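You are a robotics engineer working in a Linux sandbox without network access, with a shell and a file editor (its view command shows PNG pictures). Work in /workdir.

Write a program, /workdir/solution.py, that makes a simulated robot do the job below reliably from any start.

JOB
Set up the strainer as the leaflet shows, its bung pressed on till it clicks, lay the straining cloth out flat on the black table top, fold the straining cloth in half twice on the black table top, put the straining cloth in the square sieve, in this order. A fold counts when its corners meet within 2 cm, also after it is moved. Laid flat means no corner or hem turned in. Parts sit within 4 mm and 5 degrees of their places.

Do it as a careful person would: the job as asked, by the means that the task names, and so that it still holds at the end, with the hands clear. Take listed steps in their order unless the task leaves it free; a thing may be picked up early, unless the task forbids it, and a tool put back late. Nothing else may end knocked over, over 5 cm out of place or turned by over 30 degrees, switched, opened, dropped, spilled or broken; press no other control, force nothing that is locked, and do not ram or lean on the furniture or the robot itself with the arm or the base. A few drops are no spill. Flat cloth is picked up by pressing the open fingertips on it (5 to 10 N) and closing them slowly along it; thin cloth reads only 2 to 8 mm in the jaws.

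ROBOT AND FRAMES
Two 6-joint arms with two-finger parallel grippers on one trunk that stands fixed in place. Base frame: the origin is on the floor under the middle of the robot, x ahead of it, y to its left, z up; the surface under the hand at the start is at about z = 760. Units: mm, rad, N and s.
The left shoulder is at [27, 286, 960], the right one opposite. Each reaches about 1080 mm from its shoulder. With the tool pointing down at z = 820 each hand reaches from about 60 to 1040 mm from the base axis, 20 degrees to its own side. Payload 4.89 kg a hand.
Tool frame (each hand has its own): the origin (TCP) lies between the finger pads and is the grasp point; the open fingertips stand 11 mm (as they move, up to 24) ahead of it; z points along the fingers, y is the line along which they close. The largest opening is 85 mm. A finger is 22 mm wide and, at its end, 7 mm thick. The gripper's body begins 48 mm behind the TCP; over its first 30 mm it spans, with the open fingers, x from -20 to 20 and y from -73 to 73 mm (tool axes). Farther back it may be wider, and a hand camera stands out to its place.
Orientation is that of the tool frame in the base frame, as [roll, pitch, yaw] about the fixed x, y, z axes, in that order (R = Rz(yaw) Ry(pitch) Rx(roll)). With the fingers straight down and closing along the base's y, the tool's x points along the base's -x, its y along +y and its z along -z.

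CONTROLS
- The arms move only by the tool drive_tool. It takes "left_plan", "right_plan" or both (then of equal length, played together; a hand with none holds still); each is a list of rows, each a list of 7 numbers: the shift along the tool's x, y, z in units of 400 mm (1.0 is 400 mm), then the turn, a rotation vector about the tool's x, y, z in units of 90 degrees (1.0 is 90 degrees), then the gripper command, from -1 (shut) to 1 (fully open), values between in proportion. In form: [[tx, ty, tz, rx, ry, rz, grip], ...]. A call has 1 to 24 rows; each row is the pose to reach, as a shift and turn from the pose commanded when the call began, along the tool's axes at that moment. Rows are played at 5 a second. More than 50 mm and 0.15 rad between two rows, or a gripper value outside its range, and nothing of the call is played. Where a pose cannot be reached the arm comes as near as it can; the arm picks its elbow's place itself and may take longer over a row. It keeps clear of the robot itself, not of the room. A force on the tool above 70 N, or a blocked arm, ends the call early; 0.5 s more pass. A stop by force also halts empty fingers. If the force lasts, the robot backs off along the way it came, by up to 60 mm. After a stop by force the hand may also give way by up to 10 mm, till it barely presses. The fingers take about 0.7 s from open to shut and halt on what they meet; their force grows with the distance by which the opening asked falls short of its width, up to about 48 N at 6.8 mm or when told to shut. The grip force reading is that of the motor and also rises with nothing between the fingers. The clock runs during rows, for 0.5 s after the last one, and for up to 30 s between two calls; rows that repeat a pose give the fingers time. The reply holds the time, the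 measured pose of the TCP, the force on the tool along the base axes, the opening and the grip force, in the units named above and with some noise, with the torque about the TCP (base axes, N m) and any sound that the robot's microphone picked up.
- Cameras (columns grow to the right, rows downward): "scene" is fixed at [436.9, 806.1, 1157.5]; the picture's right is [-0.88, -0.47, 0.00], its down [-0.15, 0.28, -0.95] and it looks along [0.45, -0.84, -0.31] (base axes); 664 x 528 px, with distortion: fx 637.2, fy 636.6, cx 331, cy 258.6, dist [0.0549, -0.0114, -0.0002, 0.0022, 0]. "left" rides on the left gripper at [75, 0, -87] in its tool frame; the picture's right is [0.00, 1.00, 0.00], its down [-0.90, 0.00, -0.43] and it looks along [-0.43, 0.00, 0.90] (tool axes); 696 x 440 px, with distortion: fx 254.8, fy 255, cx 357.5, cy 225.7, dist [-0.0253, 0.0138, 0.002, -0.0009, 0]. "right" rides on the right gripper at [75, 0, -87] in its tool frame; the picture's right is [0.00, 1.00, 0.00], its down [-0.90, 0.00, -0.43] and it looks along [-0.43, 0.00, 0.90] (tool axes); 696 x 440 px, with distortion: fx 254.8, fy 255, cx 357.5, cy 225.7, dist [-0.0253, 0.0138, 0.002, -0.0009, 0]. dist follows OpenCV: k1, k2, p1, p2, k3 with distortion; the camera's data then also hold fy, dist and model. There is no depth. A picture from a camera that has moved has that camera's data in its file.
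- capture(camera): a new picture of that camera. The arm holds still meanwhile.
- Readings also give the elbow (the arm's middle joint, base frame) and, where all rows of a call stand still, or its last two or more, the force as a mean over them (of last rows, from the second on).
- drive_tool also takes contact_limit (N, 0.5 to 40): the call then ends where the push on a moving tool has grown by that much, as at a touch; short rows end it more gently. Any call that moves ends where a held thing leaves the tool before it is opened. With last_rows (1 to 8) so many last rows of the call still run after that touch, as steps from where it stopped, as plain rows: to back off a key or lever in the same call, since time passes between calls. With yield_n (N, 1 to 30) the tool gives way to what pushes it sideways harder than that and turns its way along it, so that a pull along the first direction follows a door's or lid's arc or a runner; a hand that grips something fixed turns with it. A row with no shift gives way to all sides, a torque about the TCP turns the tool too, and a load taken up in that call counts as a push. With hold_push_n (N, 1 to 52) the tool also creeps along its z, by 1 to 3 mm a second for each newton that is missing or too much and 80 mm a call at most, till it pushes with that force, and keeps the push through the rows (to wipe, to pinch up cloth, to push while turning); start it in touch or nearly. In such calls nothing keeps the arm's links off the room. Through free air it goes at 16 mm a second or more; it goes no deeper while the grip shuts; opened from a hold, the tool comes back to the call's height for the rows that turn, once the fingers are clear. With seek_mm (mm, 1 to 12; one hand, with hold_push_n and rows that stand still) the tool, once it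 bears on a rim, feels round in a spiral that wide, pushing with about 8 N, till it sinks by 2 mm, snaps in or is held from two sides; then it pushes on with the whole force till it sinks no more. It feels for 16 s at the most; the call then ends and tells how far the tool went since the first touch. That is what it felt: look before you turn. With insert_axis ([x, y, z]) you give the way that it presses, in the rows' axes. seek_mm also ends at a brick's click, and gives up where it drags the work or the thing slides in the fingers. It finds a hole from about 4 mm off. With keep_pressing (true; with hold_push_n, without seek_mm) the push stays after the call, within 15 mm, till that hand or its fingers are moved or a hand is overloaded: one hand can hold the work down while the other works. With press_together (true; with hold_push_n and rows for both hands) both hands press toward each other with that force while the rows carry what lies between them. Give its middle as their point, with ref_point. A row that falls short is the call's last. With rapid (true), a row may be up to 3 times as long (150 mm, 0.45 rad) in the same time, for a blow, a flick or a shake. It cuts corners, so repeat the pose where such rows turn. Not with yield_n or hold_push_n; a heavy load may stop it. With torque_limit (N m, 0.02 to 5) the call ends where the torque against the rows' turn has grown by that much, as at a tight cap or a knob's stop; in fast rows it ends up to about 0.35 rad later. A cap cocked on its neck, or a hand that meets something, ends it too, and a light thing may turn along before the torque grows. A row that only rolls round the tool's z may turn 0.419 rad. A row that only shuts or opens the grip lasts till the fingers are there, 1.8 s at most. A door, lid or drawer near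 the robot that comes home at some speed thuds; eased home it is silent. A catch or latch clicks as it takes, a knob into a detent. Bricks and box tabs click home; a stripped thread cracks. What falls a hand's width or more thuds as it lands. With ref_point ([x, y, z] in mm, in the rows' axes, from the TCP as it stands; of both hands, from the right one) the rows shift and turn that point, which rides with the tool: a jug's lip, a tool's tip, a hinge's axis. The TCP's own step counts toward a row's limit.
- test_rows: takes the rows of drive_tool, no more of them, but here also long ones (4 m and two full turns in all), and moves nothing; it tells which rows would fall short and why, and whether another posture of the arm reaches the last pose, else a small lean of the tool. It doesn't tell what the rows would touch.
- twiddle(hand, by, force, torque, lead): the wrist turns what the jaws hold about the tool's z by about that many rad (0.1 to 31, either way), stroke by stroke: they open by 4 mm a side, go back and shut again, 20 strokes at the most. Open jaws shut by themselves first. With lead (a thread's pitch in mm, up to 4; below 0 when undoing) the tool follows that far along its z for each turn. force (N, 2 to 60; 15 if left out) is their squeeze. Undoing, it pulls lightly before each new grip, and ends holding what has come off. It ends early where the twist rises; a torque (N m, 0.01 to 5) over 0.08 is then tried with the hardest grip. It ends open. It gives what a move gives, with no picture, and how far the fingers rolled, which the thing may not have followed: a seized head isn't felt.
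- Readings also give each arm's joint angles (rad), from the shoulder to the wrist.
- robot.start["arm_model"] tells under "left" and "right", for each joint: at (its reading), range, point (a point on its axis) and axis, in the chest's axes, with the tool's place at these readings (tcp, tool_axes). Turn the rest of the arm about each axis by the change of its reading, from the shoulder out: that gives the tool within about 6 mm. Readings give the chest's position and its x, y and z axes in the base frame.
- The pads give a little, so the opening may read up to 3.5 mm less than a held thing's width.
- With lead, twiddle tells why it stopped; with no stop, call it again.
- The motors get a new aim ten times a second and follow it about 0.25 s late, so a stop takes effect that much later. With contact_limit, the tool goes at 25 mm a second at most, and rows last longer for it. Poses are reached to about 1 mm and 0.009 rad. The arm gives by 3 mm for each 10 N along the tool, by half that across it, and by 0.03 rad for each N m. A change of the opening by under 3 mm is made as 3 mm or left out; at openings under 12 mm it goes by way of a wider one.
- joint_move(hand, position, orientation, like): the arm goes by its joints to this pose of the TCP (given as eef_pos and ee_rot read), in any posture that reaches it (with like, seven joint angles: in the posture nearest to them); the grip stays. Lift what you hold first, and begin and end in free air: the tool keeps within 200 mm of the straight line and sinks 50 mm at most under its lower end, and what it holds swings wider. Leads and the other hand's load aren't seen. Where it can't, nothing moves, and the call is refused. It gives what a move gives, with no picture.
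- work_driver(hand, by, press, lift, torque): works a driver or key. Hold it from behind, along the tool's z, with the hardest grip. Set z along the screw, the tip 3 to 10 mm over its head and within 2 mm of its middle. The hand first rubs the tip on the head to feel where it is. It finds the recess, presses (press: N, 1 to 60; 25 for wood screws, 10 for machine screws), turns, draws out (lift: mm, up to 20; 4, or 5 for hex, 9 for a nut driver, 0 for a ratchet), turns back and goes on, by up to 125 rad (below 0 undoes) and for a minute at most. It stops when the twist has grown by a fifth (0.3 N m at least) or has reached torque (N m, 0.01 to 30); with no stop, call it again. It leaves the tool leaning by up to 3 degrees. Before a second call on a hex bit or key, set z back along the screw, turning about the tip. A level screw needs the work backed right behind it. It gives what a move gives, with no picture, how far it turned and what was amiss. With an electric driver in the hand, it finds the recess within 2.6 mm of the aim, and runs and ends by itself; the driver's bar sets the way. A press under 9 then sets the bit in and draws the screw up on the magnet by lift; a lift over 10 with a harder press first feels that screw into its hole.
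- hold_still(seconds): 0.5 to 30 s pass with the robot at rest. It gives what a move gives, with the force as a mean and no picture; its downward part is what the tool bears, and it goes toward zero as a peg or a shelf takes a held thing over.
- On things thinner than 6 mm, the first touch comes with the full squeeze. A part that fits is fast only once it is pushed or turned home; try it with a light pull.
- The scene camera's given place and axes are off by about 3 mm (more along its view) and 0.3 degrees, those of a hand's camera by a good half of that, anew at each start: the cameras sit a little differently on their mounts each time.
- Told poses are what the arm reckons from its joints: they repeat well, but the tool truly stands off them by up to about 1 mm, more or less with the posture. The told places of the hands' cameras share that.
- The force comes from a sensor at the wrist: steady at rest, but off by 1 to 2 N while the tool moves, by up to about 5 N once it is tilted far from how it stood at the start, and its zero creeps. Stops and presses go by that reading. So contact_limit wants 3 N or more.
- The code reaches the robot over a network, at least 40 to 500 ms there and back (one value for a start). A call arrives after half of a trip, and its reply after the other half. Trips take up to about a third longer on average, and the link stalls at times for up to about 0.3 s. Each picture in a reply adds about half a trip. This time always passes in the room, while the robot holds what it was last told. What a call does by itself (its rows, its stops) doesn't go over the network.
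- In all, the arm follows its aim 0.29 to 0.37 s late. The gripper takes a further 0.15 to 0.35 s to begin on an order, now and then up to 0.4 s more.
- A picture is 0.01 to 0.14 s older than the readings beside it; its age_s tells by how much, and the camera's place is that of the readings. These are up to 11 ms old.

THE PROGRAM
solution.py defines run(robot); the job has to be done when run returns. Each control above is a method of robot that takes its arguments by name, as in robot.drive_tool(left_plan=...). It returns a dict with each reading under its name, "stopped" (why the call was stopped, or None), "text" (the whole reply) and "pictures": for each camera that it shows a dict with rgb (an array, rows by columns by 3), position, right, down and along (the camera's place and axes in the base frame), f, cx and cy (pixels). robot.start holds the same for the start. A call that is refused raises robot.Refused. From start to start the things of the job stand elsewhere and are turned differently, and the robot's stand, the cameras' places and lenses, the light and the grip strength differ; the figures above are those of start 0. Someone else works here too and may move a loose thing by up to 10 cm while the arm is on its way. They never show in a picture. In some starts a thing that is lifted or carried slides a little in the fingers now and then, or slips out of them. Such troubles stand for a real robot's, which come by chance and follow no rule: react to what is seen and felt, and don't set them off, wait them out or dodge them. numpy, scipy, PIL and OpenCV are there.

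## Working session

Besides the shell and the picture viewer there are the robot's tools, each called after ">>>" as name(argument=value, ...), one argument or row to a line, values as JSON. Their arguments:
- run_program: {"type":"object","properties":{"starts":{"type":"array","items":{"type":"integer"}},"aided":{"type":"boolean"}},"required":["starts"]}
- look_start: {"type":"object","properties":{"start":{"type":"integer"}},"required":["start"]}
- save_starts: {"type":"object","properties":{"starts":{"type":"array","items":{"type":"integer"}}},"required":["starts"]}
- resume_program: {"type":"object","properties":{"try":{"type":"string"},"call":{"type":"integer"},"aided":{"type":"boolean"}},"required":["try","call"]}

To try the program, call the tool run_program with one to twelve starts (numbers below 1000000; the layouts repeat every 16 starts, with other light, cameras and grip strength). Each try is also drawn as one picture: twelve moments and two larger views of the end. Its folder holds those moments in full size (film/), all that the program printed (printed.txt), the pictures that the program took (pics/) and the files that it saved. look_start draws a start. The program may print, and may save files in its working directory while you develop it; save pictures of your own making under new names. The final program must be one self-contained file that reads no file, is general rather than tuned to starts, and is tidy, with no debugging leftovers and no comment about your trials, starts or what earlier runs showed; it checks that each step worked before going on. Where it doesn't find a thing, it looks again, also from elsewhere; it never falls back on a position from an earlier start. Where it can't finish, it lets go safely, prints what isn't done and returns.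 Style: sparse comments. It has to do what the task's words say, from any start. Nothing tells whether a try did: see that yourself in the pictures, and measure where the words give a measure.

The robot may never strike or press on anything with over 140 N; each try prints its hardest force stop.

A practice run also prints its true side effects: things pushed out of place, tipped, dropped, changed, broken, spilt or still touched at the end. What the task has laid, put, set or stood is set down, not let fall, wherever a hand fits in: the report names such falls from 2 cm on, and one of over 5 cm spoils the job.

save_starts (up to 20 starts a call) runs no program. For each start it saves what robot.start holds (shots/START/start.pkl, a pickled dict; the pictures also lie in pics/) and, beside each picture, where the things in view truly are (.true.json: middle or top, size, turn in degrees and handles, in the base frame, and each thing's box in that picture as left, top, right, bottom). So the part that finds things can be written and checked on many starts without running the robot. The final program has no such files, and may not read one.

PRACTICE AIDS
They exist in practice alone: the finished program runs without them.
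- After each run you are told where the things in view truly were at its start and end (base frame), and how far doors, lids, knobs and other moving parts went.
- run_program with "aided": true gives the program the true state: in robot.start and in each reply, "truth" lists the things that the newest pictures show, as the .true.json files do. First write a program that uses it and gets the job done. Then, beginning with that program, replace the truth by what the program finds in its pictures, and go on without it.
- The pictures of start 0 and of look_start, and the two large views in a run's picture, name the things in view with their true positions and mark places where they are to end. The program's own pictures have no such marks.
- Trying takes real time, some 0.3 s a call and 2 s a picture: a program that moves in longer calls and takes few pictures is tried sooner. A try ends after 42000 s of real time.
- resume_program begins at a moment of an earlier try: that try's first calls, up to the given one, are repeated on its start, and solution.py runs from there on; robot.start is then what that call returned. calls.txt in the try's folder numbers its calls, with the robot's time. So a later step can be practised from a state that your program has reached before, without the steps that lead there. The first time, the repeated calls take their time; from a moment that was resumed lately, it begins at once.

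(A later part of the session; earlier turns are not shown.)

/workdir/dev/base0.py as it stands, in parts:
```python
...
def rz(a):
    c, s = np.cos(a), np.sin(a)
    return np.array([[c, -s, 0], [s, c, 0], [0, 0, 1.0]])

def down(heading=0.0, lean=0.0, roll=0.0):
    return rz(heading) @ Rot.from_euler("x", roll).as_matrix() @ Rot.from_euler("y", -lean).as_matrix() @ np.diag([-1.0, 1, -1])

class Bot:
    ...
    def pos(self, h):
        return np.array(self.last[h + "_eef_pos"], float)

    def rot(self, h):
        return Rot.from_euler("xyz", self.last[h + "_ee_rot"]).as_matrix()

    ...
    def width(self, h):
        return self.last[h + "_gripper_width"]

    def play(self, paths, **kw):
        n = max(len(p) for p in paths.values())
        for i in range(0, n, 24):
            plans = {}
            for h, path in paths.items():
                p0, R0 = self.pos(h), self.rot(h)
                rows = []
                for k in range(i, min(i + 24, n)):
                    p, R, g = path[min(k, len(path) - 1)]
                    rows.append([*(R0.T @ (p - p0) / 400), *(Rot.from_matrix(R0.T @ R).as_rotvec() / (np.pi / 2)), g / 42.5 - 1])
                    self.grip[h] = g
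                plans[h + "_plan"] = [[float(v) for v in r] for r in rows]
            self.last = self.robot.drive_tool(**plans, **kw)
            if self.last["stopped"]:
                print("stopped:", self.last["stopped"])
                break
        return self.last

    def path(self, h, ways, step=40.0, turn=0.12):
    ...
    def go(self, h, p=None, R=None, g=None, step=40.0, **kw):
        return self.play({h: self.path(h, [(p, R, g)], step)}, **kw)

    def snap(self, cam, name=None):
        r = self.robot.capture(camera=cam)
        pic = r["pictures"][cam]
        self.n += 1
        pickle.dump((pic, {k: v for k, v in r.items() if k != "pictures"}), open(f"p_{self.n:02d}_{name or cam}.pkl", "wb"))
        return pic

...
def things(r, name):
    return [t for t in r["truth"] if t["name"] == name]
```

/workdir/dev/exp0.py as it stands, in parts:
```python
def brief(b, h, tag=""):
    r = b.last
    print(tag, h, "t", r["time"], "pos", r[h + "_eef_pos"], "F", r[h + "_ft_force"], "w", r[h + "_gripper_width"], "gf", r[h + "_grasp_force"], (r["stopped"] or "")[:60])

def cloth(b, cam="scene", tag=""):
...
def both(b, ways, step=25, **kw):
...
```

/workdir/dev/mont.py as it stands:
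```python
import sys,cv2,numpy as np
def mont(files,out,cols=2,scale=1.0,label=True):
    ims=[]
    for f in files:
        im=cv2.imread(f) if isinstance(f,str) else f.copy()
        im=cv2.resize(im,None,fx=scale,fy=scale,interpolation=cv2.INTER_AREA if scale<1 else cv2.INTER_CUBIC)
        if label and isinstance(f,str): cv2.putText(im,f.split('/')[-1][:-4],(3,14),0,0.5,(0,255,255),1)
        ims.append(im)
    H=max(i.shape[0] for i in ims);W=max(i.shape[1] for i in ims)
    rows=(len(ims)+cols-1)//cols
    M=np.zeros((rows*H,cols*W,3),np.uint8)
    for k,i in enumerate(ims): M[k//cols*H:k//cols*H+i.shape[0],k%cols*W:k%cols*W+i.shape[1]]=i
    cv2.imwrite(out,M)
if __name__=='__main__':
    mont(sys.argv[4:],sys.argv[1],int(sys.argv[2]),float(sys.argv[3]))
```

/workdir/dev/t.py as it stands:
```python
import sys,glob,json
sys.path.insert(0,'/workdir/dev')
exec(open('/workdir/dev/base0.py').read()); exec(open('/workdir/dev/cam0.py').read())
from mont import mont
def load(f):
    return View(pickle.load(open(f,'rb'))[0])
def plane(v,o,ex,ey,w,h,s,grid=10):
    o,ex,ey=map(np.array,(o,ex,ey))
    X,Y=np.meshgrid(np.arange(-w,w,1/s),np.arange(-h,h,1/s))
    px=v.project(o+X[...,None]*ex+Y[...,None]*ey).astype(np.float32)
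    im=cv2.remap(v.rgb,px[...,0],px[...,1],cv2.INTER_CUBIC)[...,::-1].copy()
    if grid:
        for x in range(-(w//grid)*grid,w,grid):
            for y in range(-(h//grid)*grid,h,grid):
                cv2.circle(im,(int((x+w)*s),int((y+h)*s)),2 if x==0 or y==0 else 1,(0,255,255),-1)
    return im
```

View /workdir/tmp/a.png

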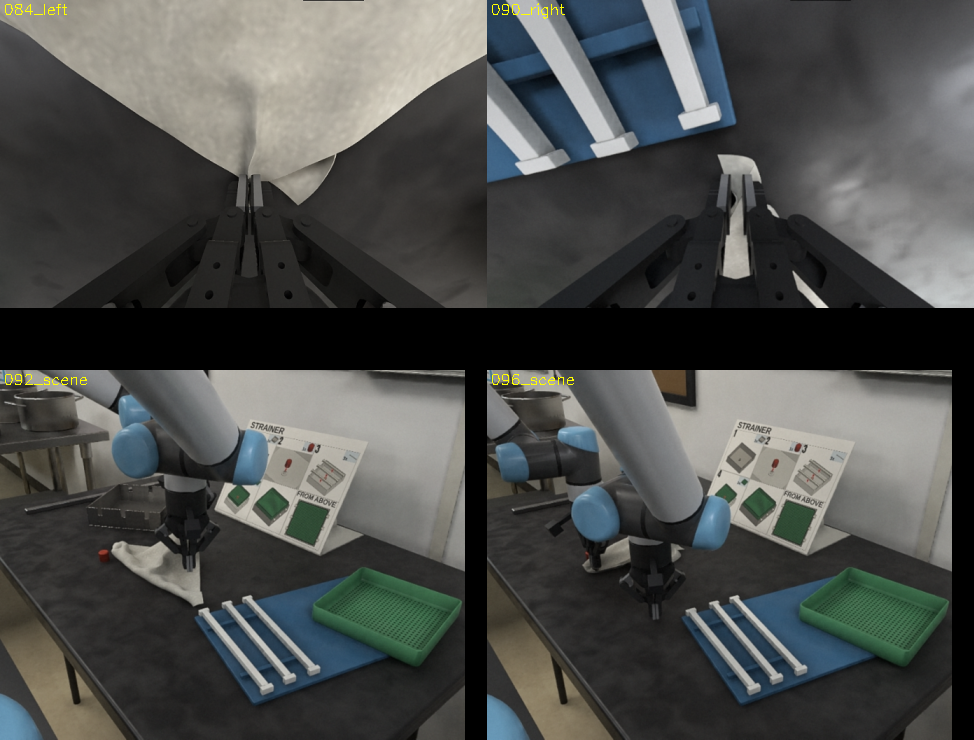

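```bash
cd /workdir; cat >> dev/exp0.py <<'EOF'

def grab(b, h, p, R, g0=40, push=7, lift=30):
    tip = R[:, 2] * 23
    far = np.linalg.norm(b.pos(h)[:2] - np.array(p[:2])) > 30
    b.play({h: b.path(h, ([([p[0], p[1], 840] - tip, R, g0)] if far else []) + [([p[0], p[1], 772] - tip, R, g0)])})
    b.play({h: b.path(h, [([p[0], p[1], 750] - tip,)], 4)}, contact_limit=4)
    P, R = b.pos(h), b.rot(h)
    b.play({h: [(P, R, g) for g in (g0, g0, *np.arange(g0 - 5, 0, -5), 0, 0, 0, 0)]}, hold_push_n=push); brief(b, h, "pinch")
    b.go(h, b.pos(h) + [0, 0, lift], step=12); brief(b, h, "lifted")
    return b.width(h) > 0.3
EOF
sed -i 's/print("stopped:", self.last\["stopped"\])/"changed by as much" in self.last["stopped"] or print("stopped:", self.last["stopped"])/' dev/base0.py
cat dev/base0.py dev/cam0.py dev/exp0.py > solution.py; cat >> solution.py <<'EOF'

def run(robot):
    b = Bot(robot)
    K = np.array(things(robot.start, "straining cloth")[0]["own_corners"])
    b.go("left", [500, 330, 1000])
    if not grab(b, "right", K[1] + [13, 30, 0], down(1.1), 50):
        K = cloth(b, "right", "fail")
        if not grab(b, "right", K[1] + [15, 40, 0], down(1.1), 60):
            return
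    K = cloth(b, "right", "pinched")
    grab(b, "left", K[2] + [-22, -3, 0], down(0), 40)
    L, R = b.pos("left"), b.pos("right")
    both(b, {"left": [(L + [0, 0, 150],), ([680, 190, 1130], down(-0.8))], "right": [(R + [0, 0, 150],), ([680, -65, 1130], down(0.8))]})
    brief(b, "left"); brief(b, "right"); cloth(b, "scene")
    both(b, {"left": [([780, 190, 1090],), ([520, 190, 830],), ([440, 190, 792],)], "right": [([780, -65, 1090],), ([520, -65, 830],), ([440, -65, 792],)]})
    both(b, {"left": [(None, None, 40)] * 3 + [([440, 200, 900],)], "right": [(None, None, 40)] * 3 + [([440, -70, 900],), ]})
    both(b, {"left": [([540, 80, 1130], down(0), 85)], "right": [([520, -300, 1050], down(0), 85)]}, step=45)
    cloth(b, "left", "flat")
EOF
cat > dev/free.py <<'EOF'
import json,numpy as np,cv2
def truth(s):
    T={}
    for c in ['scene','left','right']:
        for t in json.load(open(f'/workdir/shots/{s}/pics/000_{c}.true.json'))['things']:
            T[(t['name'],tuple(t.get('centre',t.get('top'))))]=t
    return list(T.values())
if __name__=='__main__':
  ims=[]
  for s in range(16):
    T=truth(s);g=lambda n:[t for t in T if t['name']==n]
    tb=g('black table top')[0]['top'];M=np.zeros((1600,1200),np.uint8)
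    def box(c,sz,yaw,v): cv2.fillPoly(M,[cv2.boxPoints(((c[0],c[1]+800),tuple(sz[:2]),yaw)).astype(int)],v)
    box(tb,(760,1200),0,255)
    for n in ['straining pan','sieve board']: t=g(n)[0];box(t['centre'],np.array(t['size'])+(10 if 'pan' in n else 0),t['yaw'],0)
    lf=g('strainer leaflet');box(lf[0]['centre'] if lf else [tb[0]+280,tb[1]],(420,193),-90,0)
    best=[]
    for a in range(-40,50,10):
        W=cv2.warpAffine(M,cv2.getRotationMatrix2D((tb[0],tb[1]+800),a,1),(1200,1600))
        D=cv2.distanceTransform(W,cv2.DIST_C,3);best.append(int(D.max()*2))
    print(s,best)
EOF
python3 dev/free.py
```

```text
0 [386, 408, 434, 468, 484, 446, 406, 374, 370]
1 [372, 390, 412, 424, 400, 372, 354, 348, 360]
2 [304, 314, 326, 334, 328, 318, 306, 302, 314]
3 [362, 376, 394, 414, 416, 412, 384, 358, 352]
4 [334, 360, 398, 444, 440, 412, 388, 366, 348]
5 [382, 388, 396, 406, 414, 420, 396, 372, 374]
6 [330, 338, 352, 368, 370, 340, 326, 322, 324]
7 [310, 320, 334, 350, 368, 366, 320, 294, 302]
8 [306, 320, 336, 354, 374, 374, 364, 328, 308]
9 [402, 422, 446, 474, 480, 434, 394, 378, 388]
10 [324, 330, 356, 386, 420, 442, 384, 350, 332]
11 [362, 374, 390, 408, 428, 444, 406, 358, 354]
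12 [352, 374, 404, 428, 416, 392, 358, 336, 334]
13 [362, 380, 402, 408, 416, 400, 370, 348, 350]
14 [384, 406, 426, 436, 440, 428, 404, 384, 376]
15 [290, 294, 302, 310, 320, 304, 296, 290, 290]
```

>>> resume_program(
  try="004_start1",
  call=54,
  aided=true,
)

```text
start 1: the program ran to its end; ended at 173 s after 16 calls; force stops 1, the hardest at 81 N; side effects: none; picture: runs/007_start1/film.png
truly, at the start (base frame, mm): straining pan middle [667.0, 469.0, 790.0], turned -141.0 degrees; support bar middle [472.0, -221.0, 781.0], turned -104.0 degrees; support bar middle [516.0, -232.0, 781.0], turned -104.0 degrees; support bar middle [561.0, -243.0, 781.0], turned -104.0 degrees; square sieve middle [766.0, -334.0, 786.0], turned -81.0 degrees; drain bung middle [481.0, 263.0, 772.0], turned 53.0 degrees; straining cloth middle [673.0, 99.0, 778.0], its own corners [[666.0, 79.0, 761.0], [748.0, 36.0, 774.0], [768.0, 136.0, 761.0], [573.0, 140.0, 761.0]], 28% lying open; black table top top [675.0, 150.0, 760.0], turned 0.0 degrees; square sieve top [766.0, -334.0, 772.0], turned -81.0 degrees; sieve board middle [635.0, -261.0, 768.0], turned -104.0 degrees
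truly, at the end (base frame, mm): straining pan middle [667.0, 469.0, 790.0], turned -141.0 degrees; support bar middle [469.0, -224.0, 781.0], turned -102.0 degrees; support bar middle [516.0, -232.0, 781.0], turned -104.0 degrees; support bar middle [561.0, -243.0, 781.0], turned -104.0 degrees; square sieve middle [766.0, -334.0, 786.0], turned -81.0 degrees; drain bung middle [454.0, 257.0, 772.0], turned 61.0 degrees; straining cloth middle [603.0, 76.0, 765.0], its own corners [[736.0, -95.0, 764.0], [589.0, 46.0, 771.0], [541.0, 221.0, 766.0], [717.0, 193.0, 775.0]], 70% lying open; black table top top [675.0, 150.0, 760.0], turned 0.0 degrees; square sieve top [766.0, -334.0, 772.0], turned -81.0 degrees; sieve board middle [635.0, -261.0, 768.0], turned -104.0 degrees
pinch right t 139.0 pos [502.4, -52.5, 785.7] F [1.2, 0.7, 7.2] w 1.5 gf 53.6 
lifted right t 140.4 pos [501.9, -53.0, 813.3] F [0.3, 0.2, 0.0] w 1.5 gf 53.7 
  cloth pinched [[656, 164, 772], [496, -65, 789], [667, 110, 762], [500, 282, 770]] top 807.0 open 0.41 sides [280.0, 246.0, 240.0, 196.0]
pinch left t 155.7 pos [646.1, 107.4, 785.8] F [-1.7, 0.5, 9.1] w 2.1 gf 53.4 
lifted left t 157.2 pos [645.3, 107.2, 811.7] F [-0.2, -0.4, -0.3] w 2.1 gf 53.7 
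 left t 161.2 pos [678.3, 177.3, 1132.1] F [3.8, -39.7, 0.3] w 3.3 gf 53.6 
 right t 161.2 pos [676.8, -51.6, 1129.8] F [-4.7, 39.3, -1.1] w 2.1 gf 54.1 
  cloth  [[677, -79, 848], [668, -61, 1105], [687, 167, 1125], [666, 192, 854]] top 1125.0 open 0.09 sides [258.0, 230.0, 273.0, 271.0]
stopped: stopped in row 21 (right hand): the force on the tool passed its limit at 81 N (the readings are from after the stop); the commanded pose is now the measured one
  cloth flat [[736, -95, 764], [589, 46, 771], [541, 221, 766], [717, 193, 775]] top 792.0 open 0.7 sides [204.0, 182.0, 178.0, 289.0]
```

```bash
cd /workdir; R=$(ls -d runs/* | tail -1); F=$(ls $R/pics/0*.png | tail -n 3); python3 dev/mont.py tmp/a.png 3 0.7 $F; tail -1 $R/calls.txt
```

```text
70 173.0 s capture
```

View /workdir/tmp/a.png

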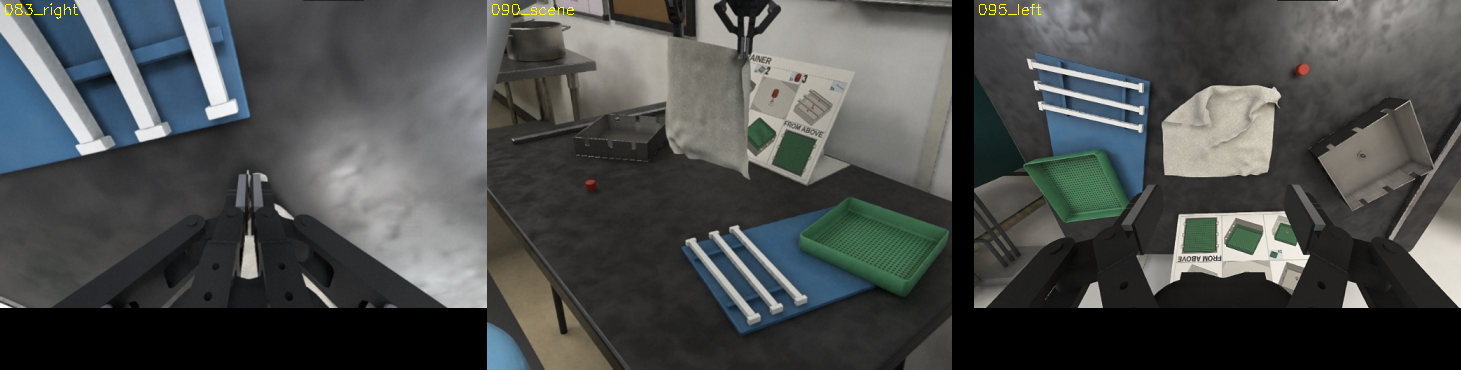

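```bash
cd /workdir
cat dev/base0.py dev/cam0.py dev/exp0.py > solution.py; cat >> solution.py <<'EOF'

def run(robot):
    b = Bot(robot)
    T = robot.start
    pan = things(T, "straining pan")[0]
    bars = things(T, "support bar")
    sieve = [t for t in things(T, "square sieve") if "centre" in t][0]
    both(b, {"left": [([400, 230, 1200], down(0, -0.1))], "right": [([400, -170, 1200], down(0, -0.1))]}, step=48)
    b.snap("left", "sl0"); b.snap("right", "sr0")
    both(b, {"left": [([720, 270, 1200], down(0))], "right": [([720, -230, 1200], down(0))]}, step=48)
    b.snap("left", "sl1"); b.snap("right", "sr1")
    pc = np.array(pan["centre"]) + [0, 0, 30]
    sc = np.array(sieve["centre"]) + [0, 0, 18]; bc = np.mean([t["centre"] for t in bars], 0)
    def eye(c, hd, z, ahead):
        return (c + rz(hd) @ [75 - ahead, 0, z - 87], down(hd))
    both(b, {"left": [eye(pc, 0, 300, 45)], "right": [eye(sc, 0, 280, 45)]}, step=48)
    b.snap("left", "pan0"); b.snap("right", "sieve")
    both(b, {"left": [eye(pc, 1.5, 270, 40)], "right": [eye(bc, 0, 230, 40)]}, step=48)
    b.snap("left", "pan1"); b.snap("right", "bars")
    both(b, {"left": [eye(pc, 0, 270, 40), eye(pc, -1.5, 270, 40)], "right": [eye(bc, 0.8, 230, 40), eye(bc, 1.57, 200, 20)]}, step=48)
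    b.snap("left", "pan2"); b.snap("right", "bars")
    b.go("left", *eye(pc, -1.5, 150, 60), step=48); b.snap("left", "pan3")
EOF
```

```text
(no output)
```

>>> run_program(
  starts=[16,18,19,21,23,24,26,31],
  aided=true,
)

```text
start 16: the program ran to its end; ended at 22 s after 18 calls; force stops 0; side effects: none; picture: runs/008_start16/film.png
truly, at the start (base frame, mm): straining pan middle [820.0, 320.0, 790.0], turned 2.0 degrees; support bar middle [642.0, -408.0, 781.0], turned -94.0 degrees; support bar middle [688.0, -412.0, 781.0], turned -94.0 degrees; support bar middle [734.0, -415.0, 781.0], turned -94.0 degrees; square sieve middle [981.0, -441.0, 786.0], turned -36.0 degrees; drain bung middle [611.0, 17.0, 772.0], turned -37.0 degrees; straining cloth middle [704.0, -49.0, 781.0], its own corners [[677.0, -96.0, 761.0], [776.0, -86.0, 761.0], [753.0, -32.0, 826.0], [560.0, -20.0, 761.0]], 21% lying open; black table top top [775.0, 0.0, 760.0], turned 0.0 degrees; square sieve top [981.0, -441.0, 772.0], turned -36.0 degrees; sieve board middle [809.0, -421.0, 768.0], turned -94.0 degrees
truly, at the end (base frame, mm): straining pan middle [820.0, 320.0, 790.0], turned 2.0 degrees; support bar middle [642.0, -408.0, 781.0], turned -94.0 degrees; support bar middle [688.0, -412.0, 781.0], turned -94.0 degrees; support bar middle [734.0, -415.0, 781.0], turned -94.0 degrees; square sieve middle [981.0, -441.0, 786.0], turned -36.0 degrees; drain bung middle [611.0, 17.0, 772.0], turned -37.0 degrees; straining cloth middle [704.0, -49.0, 781.0], its own corners [[677.0, -96.0, 761.0], [776.0, -86.0, 761.0], [753.0, -32.0, 826.0], [560.0, -20.0, 761.0]], 21% lying open; black table top top [775.0, 0.0, 760.0], turned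 0.0 degrees; sieve board middle [809.0, -421.0, 768.0], turned -94.0 degrees; aluminium guide bar middle [800.0, 530.0, 769.0], turned -2.0 degrees; strainer leaflet middle [1070.0, 33.0, 893.0], turned -91.0 degrees

start 18: the program ran to its end; ended at 19 s after 18 calls; force stops 0; side effects: none; picture: runs/008_start18/film.png
truly, at the start (base frame, mm): straining pan middle [644.0, 215.0, 790.0], turned -148.0 degrees; support bar middle [463.0, -385.0, 781.0], turned -103.0 degrees; support bar middle [507.0, -395.0, 781.0], turned -103.0 degrees; support bar middle [552.0, -406.0, 781.0], turned -103.0 degrees; square sieve middle [790.0, -474.0, 786.0], turned -160.0 degrees; drain bung middle [479.0, -12.0, 772.0], turned 13.0 degrees; straining cloth middle [682.0, -127.0, 779.0], its own corners [[639.0, -157.0, 761.0], [704.0, -183.0, 761.0], [796.0, -110.0, 761.0], [562.0, -32.0, 761.0]], 35% lying open; black table top top [675.0, -50.0, 760.0], turned 0.0 degrees; sieve board middle [626.0, -423.0, 768.0], turned -103.0 degrees; aluminium guide bar middle [700.0, 480.0, 769.0], turned -2.0 degrees
truly, at the end (base frame, mm): straining pan middle [644.0, 215.0, 790.0], turned -148.0 degrees; support bar middle [463.0, -385.0, 781.0], turned -103.0 degrees; support bar middle [507.0, -395.0, 781.0], turned -103.0 degrees; support bar middle [552.0, -406.0, 781.0], turned -103.0 degrees; square sieve middle [790.0, -474.0, 786.0], turned -160.0 degrees; drain bung middle [479.0, -12.0, 772.0], turned 13.0 degrees; straining cloth middle [682.0, -127.0, 779.0], its own corners [[639.0, -157.0, 761.0], [704.0, -183.0, 761.0], [796.0, -110.0, 761.0], [562.0, -32.0, 761.0]], 35% lying open; black table top top [675.0, -50.0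, 760.0], turned 0.0 degrees; sieve board middle [626.0, -423.0, 768.0], turned -103.0 degrees; aluminium guide bar middle [700.0, 480.0, 769.0], turned -2.0 degrees; strainer leaflet middle [949.0, 23.0, 893.0], turned -88.0 degrees

start 19: the program ran to its end; ended at 25 s after 18 calls; force stops 0; side effects: none; picture: runs/008_start19/film.png
truly, at the start (base frame, mm): straining pan middle [806.0, 313.0, 790.0], turned 170.0 degrees; support bar middle [518.0, -417.0, 781.0], turned -77.0 degrees; support bar middle [563.0, -406.0, 781.0], turned -77.0 degrees; support bar middle [608.0, -396.0, 781.0], turned -77.0 degrees; square sieve middle [835.0, -387.0, 786.0], turned -166.0 degrees; drain bung middle [940.0, 148.0, 772.0], turned 103.0 degrees; straining cloth middle [765.0, -6.0, 777.0], its own corners [[744.0, -32.0, 761.0], [857.0, -81.0, 776.0], [890.0, 14.0, 762.0], [640.0, 73.0, 761.0]], 33% lying open; square sieve top [835.0, -387.0, 772.0], turned -166.0 degrees; sieve board middle [682.0, -378.0, 768.0], turned -77.0 degrees
truly, at the end (base frame, mm): straining pan middle [806.0, 313.0, 790.0], turned 170.0 degrees; support bar middle [518.0, -417.0, 781.0], turned -77.0 degrees; support bar middle [563.0, -406.0, 781.0], turned -77.0 degrees; support bar middle [608.0, -396.0, 781.0], turned -77.0 degrees; square sieve middle [835.0, -387.0, 786.0], turned -166.0 degrees; drain bung middle [940.0, 148.0, 772.0], turned 103.0 degrees; straining cloth middle [765.0, -6.0, 777.0], its own corners [[744.0, -32.0, 761.0], [857.0, -81.0, 776.0], [890.0, 14.0, 762.0], [640.0, 73.0, 761.0]], 33% lying open; black table top top [775.0, 50.0, 760.0], turned 0.0 degrees; square sieve top [835.0, -387.0, 772.0], turned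 -166.0 degrees; sieve board middle [682.0, -378.0, 768.0], turned -77.0 degrees; aluminium guide bar middle [800.0, 580.0, 769.0], turned -2.0 degrees; strainer leaflet middle [1074.0, 44.0, 893.0], turned -91.0 degrees

start 21: the program ran to its end; ended at 28 s after 18 calls; force stops 0; side effects: none; picture: runs/008_start21/film.png
truly, at the start (base frame, mm): straining pan middle [739.0, 355.0, 790.0], turned -43.0 degrees; support bar middle [519.0, -435.0, 781.0], turned -74.0 degrees; support bar middle [563.0, -423.0, 781.0], turned -74.0 degrees; support bar middle [608.0, -410.0, 781.0], turned -74.0 degrees; square sieve middle [842.0, -354.0, 786.0], turned -122.0 degrees; drain bung middle [936.0, 157.0, 772.0], turned -37.0 degrees; straining cloth middle [765.0, -47.0, 778.0], its own corners [[754.0, -77.0, 761.0], [856.0, -104.0, 765.0], [773.0, 38.0, 761.0], [611.0, -46.0, 761.0]], 34% lying open; black table top top [775.0, 50.0, 760.0], turned 0.0 degrees; square sieve top [842.0, -354.0, 772.0], turned -122.0 degrees; aluminium guide bar middle [800.0, 580.0, 769.0], turned -2.0 degrees; sieve board middle [681.0, -390.0, 768.0], turned -74.0 degrees
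truly, at the end (base frame, mm): straining pan middle [739.0, 355.0, 790.0], turned -43.0 degrees; support bar middle [519.0, -435.0, 781.0], turned -74.0 degrees; support bar middle [563.0, -423.0, 781.0], turned -74.0 degrees; support bar middle [608.0, -410.0, 781.0], turned -74.0 degrees; square sieve middle [842.0, -354.0, 786.0], turned -122.0 degrees; drain bung middle [936.0, 157.0, 772.0], turned -37.0 degrees; straining cloth middle [765.0, -47.0, 778.0], its own corners [[754.0, -77.0, 761.0], [856.0, -104.0, 765.0], [773.0, 38.0, 761.0], [611.0, -46.0, 761.0]], 34% lying open; square sieve top [842.0, -354.0, 772.0], turned -122.0 degrees; sieve board middle [681.0, -390.0, 768.0], turned -74.0 degrees; aluminium guide bar middle [800.0, 580.0, 769.0], turned -2.0 degrees; strainer leaflet middle [1074.0, 68.0, 893.0], turned -91.0 degrees

start 23: the program ran to its end; ended at 20 s after 18 calls; force stops 0; side effects: none; picture: runs/008_start23/film.png
truly, at the start (base frame, mm): straining pan middle [602.0, 342.0, 790.0], turned -81.0 degrees; support bar middle [398.0, -309.0, 781.0], turned -84.0 degrees; support bar middle [443.0, -303.0, 781.0], turned -84.0 degrees; support bar middle [489.0, -298.0, 781.0], turned -84.0 degrees; square sieve middle [668.0, -323.0, 786.0], turned -39.0 degrees; drain bung middle [465.0, 168.0, 772.0], turned 95.0 degrees; straining cloth middle [624.0, -8.0, 778.0], its own corners [[616.0, -38.0, 761.0], [695.0, -56.0, 770.0], [708.0, 47.0, 761.0], [486.0, 25.0, 761.0]], 33% lying open; black table top top [625.0, 50.0, 760.0], turned 0.0 degrees; square sieve top [668.0, -323.0, 772.0], turned -39.0 degrees; sieve board middle [565.0, -290.0, 768.0], turned -84.0 degrees; strainer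 leaflet middle [923.0, 137.0, 893.0], turned -93.0 degrees; aluminium guide bar middle [650.0, 580.0, 769.0], turned -2.0 degrees
truly, at the end (base frame, mm): straining pan middle [602.0, 342.0, 790.0], turned -81.0 degrees; support bar middle [398.0, -309.0, 781.0], turned -84.0 degrees; support bar middle [443.0, -303.0, 781.0], turned -84.0 degrees; support bar middle [489.0, -298.0, 781.0], turned -84.0 degrees; square sieve middle [668.0, -323.0, 786.0], turned -39.0 degrees; drain bung middle [465.0, 168.0, 772.0], turned 95.0 degrees; straining cloth middle [624.0, -8.0, 778.0], its own corners [[616.0, -38.0, 761.0], [695.0, -56.0, 770.0], [708.0, 47.0, 761.0], [486.0, 25.0, 761.0]], 33% lying open; black table top top [625.0, 50.0, 760.0], turned 0.0 degrees; square sieve top [668.0, -323.0, 772.0], turned -39.0 degrees; sieve board middle [565.0, -290.0, 768.0], turned -84.0 degrees; aluminium guide bar middle [650.0, 580.0, 769.0], turned -2.0 degrees; strainer leaflet middle [923.0, 137.0, 893.0], turned -93.0 degrees

start 24: the program ran to its end; ended at 24 s after 18 calls; force stops 0; side effects: none; picture: runs/008_start24/film.png
truly, at the start (base frame, mm): straining pan middle [561.0, 418.0, 790.0], turned 4.0 degrees; support bar middle [382.0, -289.0, 781.0], turned -72.0 degrees; support bar middle [426.0, -275.0, 781.0], turned -72.0 degrees; support bar middle [470.0, -261.0, 781.0], turned -72.0 degrees; square sieve middle [809.0, -303.0, 784.0], turned 104.0 degrees; drain bung middle [433.0, 184.0, 772.0], turned 74.0 degrees; straining cloth middle [642.0, 58.0, 776.0], its own corners [[602.0, 45.0, 761.0], [681.0, -63.0, 770.0], [753.0, 56.0, 761.0], [528.0, 172.0, 761.0]], 37% lying open; black table top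 top [625.0, 100.0, 760.0], turned 0.0 degrees; square sieve top [808.0, -303.0, 770.0], turned 104.0 degrees; sieve board middle [542.0, -237.0, 768.0], turned -72.0 degrees
truly, at the end (base frame, mm): straining pan middle [561.0, 418.0, 790.0], turned 4.0 degrees; support bar middle [382.0, -289.0, 781.0], turned -72.0 degrees; support bar middle [426.0, -275.0, 781.0], turned -72.0 degrees; support bar middle [470.0, -261.0, 781.0], turned -72.0 degrees; square sieve middle [809.0, -303.0, 784.0], turned 104.0 degrees; drain bung middle [433.0, 184.0, 772.0], turned 74.0 degrees; straining cloth middle [642.0, 58.0, 776.0], its own corners [[602.0, 45.0, 761.0], [681.0, -63.0, 770.0], [753.0, 56.0, 761.0], [528.0, 172.0, 761.0]], 37% lying open; black table top top [625.0, 100.0, 760.0], turned 0.0 degrees; square sieve top [808.0, -303.0, 770.0], turned 104.0 degrees; sieve board middle [542.0, -237.0, 768.0], turned -72.0 degrees; aluminium guide bar middle [650.0, 630.0, 769.0], turned -2.0 degrees

start 26: the program ran to its end; ended at 26 s after 18 calls; force stops 0; side effects: none; picture: runs/008_start26/film.png
truly, at the start (base frame, mm): straining pan middle [518.0, 347.0, 790.0], turned 6.0 degrees; support bar middle [401.0, -375.0, 781.0], turned -80.0 degrees; support bar middle [446.0, -367.0, 781.0], turned -80.0 degrees; support bar middle [491.0, -358.0, 781.0], turned -80.0 degrees; square sieve middle [719.0, -381.0, 786.0], turned -30.0 degrees; drain bung middle [409.0, 85.0, 772.0], turned 19.0 degrees; straining cloth middle [664.0, 48.0, 779.0], its own corners [[634.0, 30.0, 761.0], [719.0, 2.0, 761.0], [773.0, 80.0, 761.0], [589.0, 144.0, 761.0]], 27% lying open; black table top top [625.0, 100.0, 760.0],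 turned 0.0 degrees; square sieve top [719.0, -381.0, 772.0], turned -30.0 degrees; strainer leaflet middle [868.0, 82.0, 893.0], turned -94.0 degrees; sieve board middle [566.0, -345.0, 768.0], turned -80.0 degrees; aluminium guide bar middle [650.0, 630.0, 769.0], turned -2.0 degrees
truly, at the end (base frame, mm): straining pan middle [518.0, 347.0, 790.0], turned 6.0 degrees; support bar middle [401.0, -375.0, 781.0], turned -80.0 degrees; support bar middle [446.0, -367.0, 781.0], turned -80.0 degrees; support bar middle [491.0, -358.0, 781.0], turned -80.0 degrees; square sieve middle [719.0, -381.0, 786.0], turned -30.0 degrees; drain bung middle [409.0, 85.0, 772.0], turned 19.0 degrees; straining cloth middle [664.0, 48.0, 779.0], its own corners [[634.0, 30.0, 761.0], [719.0, 2.0, 761.0], [773.0, 80.0, 761.0], [589.0, 144.0, 761.0]], 27% lying open; black table top top [625.0, 100.0, 760.0], turned 0.0 degrees; square sieve top [719.0, -381.0, 772.0], turned -30.0 degrees; sieve board middle [566.0, -345.0, 768.0], turned -80.0 degrees; aluminium guide bar middle [650.0, 630.0, 769.0], turned -2.0 degrees; strainer leaflet middle [868.0, 82.0, 893.0], turned -94.0 degrees

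start 31: the program ran to its end; ended at 26 s after 18 calls; force stops 0; side effects: none; picture: runs/008_start31/film.png
truly, at the start (base frame, mm): straining pan middle [678.0, 359.0, 790.0], turned 85.0 degrees; support bar middle [358.0, -166.0, 781.0], turned -95.0 degrees; support bar middle [404.0, -170.0, 781.0], turned -95.0 degrees; support bar middle [450.0, -175.0, 781.0], turned -95.0 degrees; square sieve middle [673.0, -222.0, 786.0], turned -9.0 degrees; drain bung middle [418.0, 138.0, 772.0], turned 112.0 degrees; straining cloth middle [678.0, 65.0, 781.0], its own corners [[641.0, 51.0, 761.0], [699.0, -25.0, 760.0], [730.0, 62.0, 802.0], [581.0, 173.0, 761.0]], 21% lying open; black table top top [625.0, 100.0, 760.0], turned 0.0 degrees; square sieve top [673.0, -222.0, 772.0], turned -9.0 degrees; sieve board middle [525.0, -182.0, 768.0], turned -95.0 degrees; aluminium guide bar middle [650.0, 630.0, 769.0], turned -2.0 degrees
truly, at the end (base frame, mm): straining pan middle [678.0, 359.0, 790.0], turned 85.0 degrees; support bar middle [358.0, -166.0, 781.0], turned -95.0 degrees; support bar middle [404.0, -170.0, 781.0], turned -95.0 degrees; support bar middle [450.0, -175.0, 781.0], turned -95.0 degrees; square sieve middle [673.0, -222.0, 786.0], turned -9.0 degrees; drain bung middle [418.0, 138.0, 772.0], turned 112.0 degrees; straining cloth middle [678.0, 65.0, 781.0], its own corners [[641.0, 51.0, 761.0], [699.0, -25.0, 760.0], [730.0, 62.0, 802.0], [581.0, 173.0, 761.0]], 21% lying open; black table top top [625.0, 100.0, 760.0], turned 0.0 degrees; square sieve top [673.0, -222.0, 772.0], turned -9.0 degrees; sieve board middle [525.0, -182.0, 768.0], turned -95.0 degrees; aluminium guide bar middle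 [650.0, 630.0, 769.0], turned -2.0 degrees; strainer leaflet middle [920.0, 94.0, 893.0], turned -92.0 degrees
```

```bash
cd /workdir; ls runs; ls -la --time-style=full-iso runs/*/printed.txt | tail -8 | cut -c30-
```

```text
002_start0
003_start1
004_start1
005_start1
006_start1
007_start1
008_start16
008_start18
008_start19
008_start21
008_start23
008_start24
008_start26
008_start31
 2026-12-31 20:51:15.682313144 +0000 runs/008_start16/printed.txt
 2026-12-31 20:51:14.749412642 +0000 runs/008_start18/printed.txt
 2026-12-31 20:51:13.706122513 +0000 runs/008_start19/printed.txt
 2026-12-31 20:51:30.602754483 +0000 runs/008_start21/printed.txt
 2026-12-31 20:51:29.444273830 +0000 runs/008_start23/printed.txt
 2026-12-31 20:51:15.969852224 +0000 runs/008_start24/printed.txt
 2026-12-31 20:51:15.818120970 +0000 runs/008_start26/printed.txt
 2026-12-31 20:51:16.346120986 +0000 runs/008_start31/printed.txt
```

```bash
cd /workdir
python3 - <<'EOF'
exec(open('/workdir/dev/t.py').read())
ims=[]
for s in [19,26,31]:
    D=f'runs/008_start{s}/'
    for n in ['02_sr0','01_sl0','03_sl1']:
        ims.append(load(D+f'p_{n}.pkl').rgb[...,::-1])
mont(ims,'tmp/a.png',3,0.72)
EOF
```

```text
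(no output)
```

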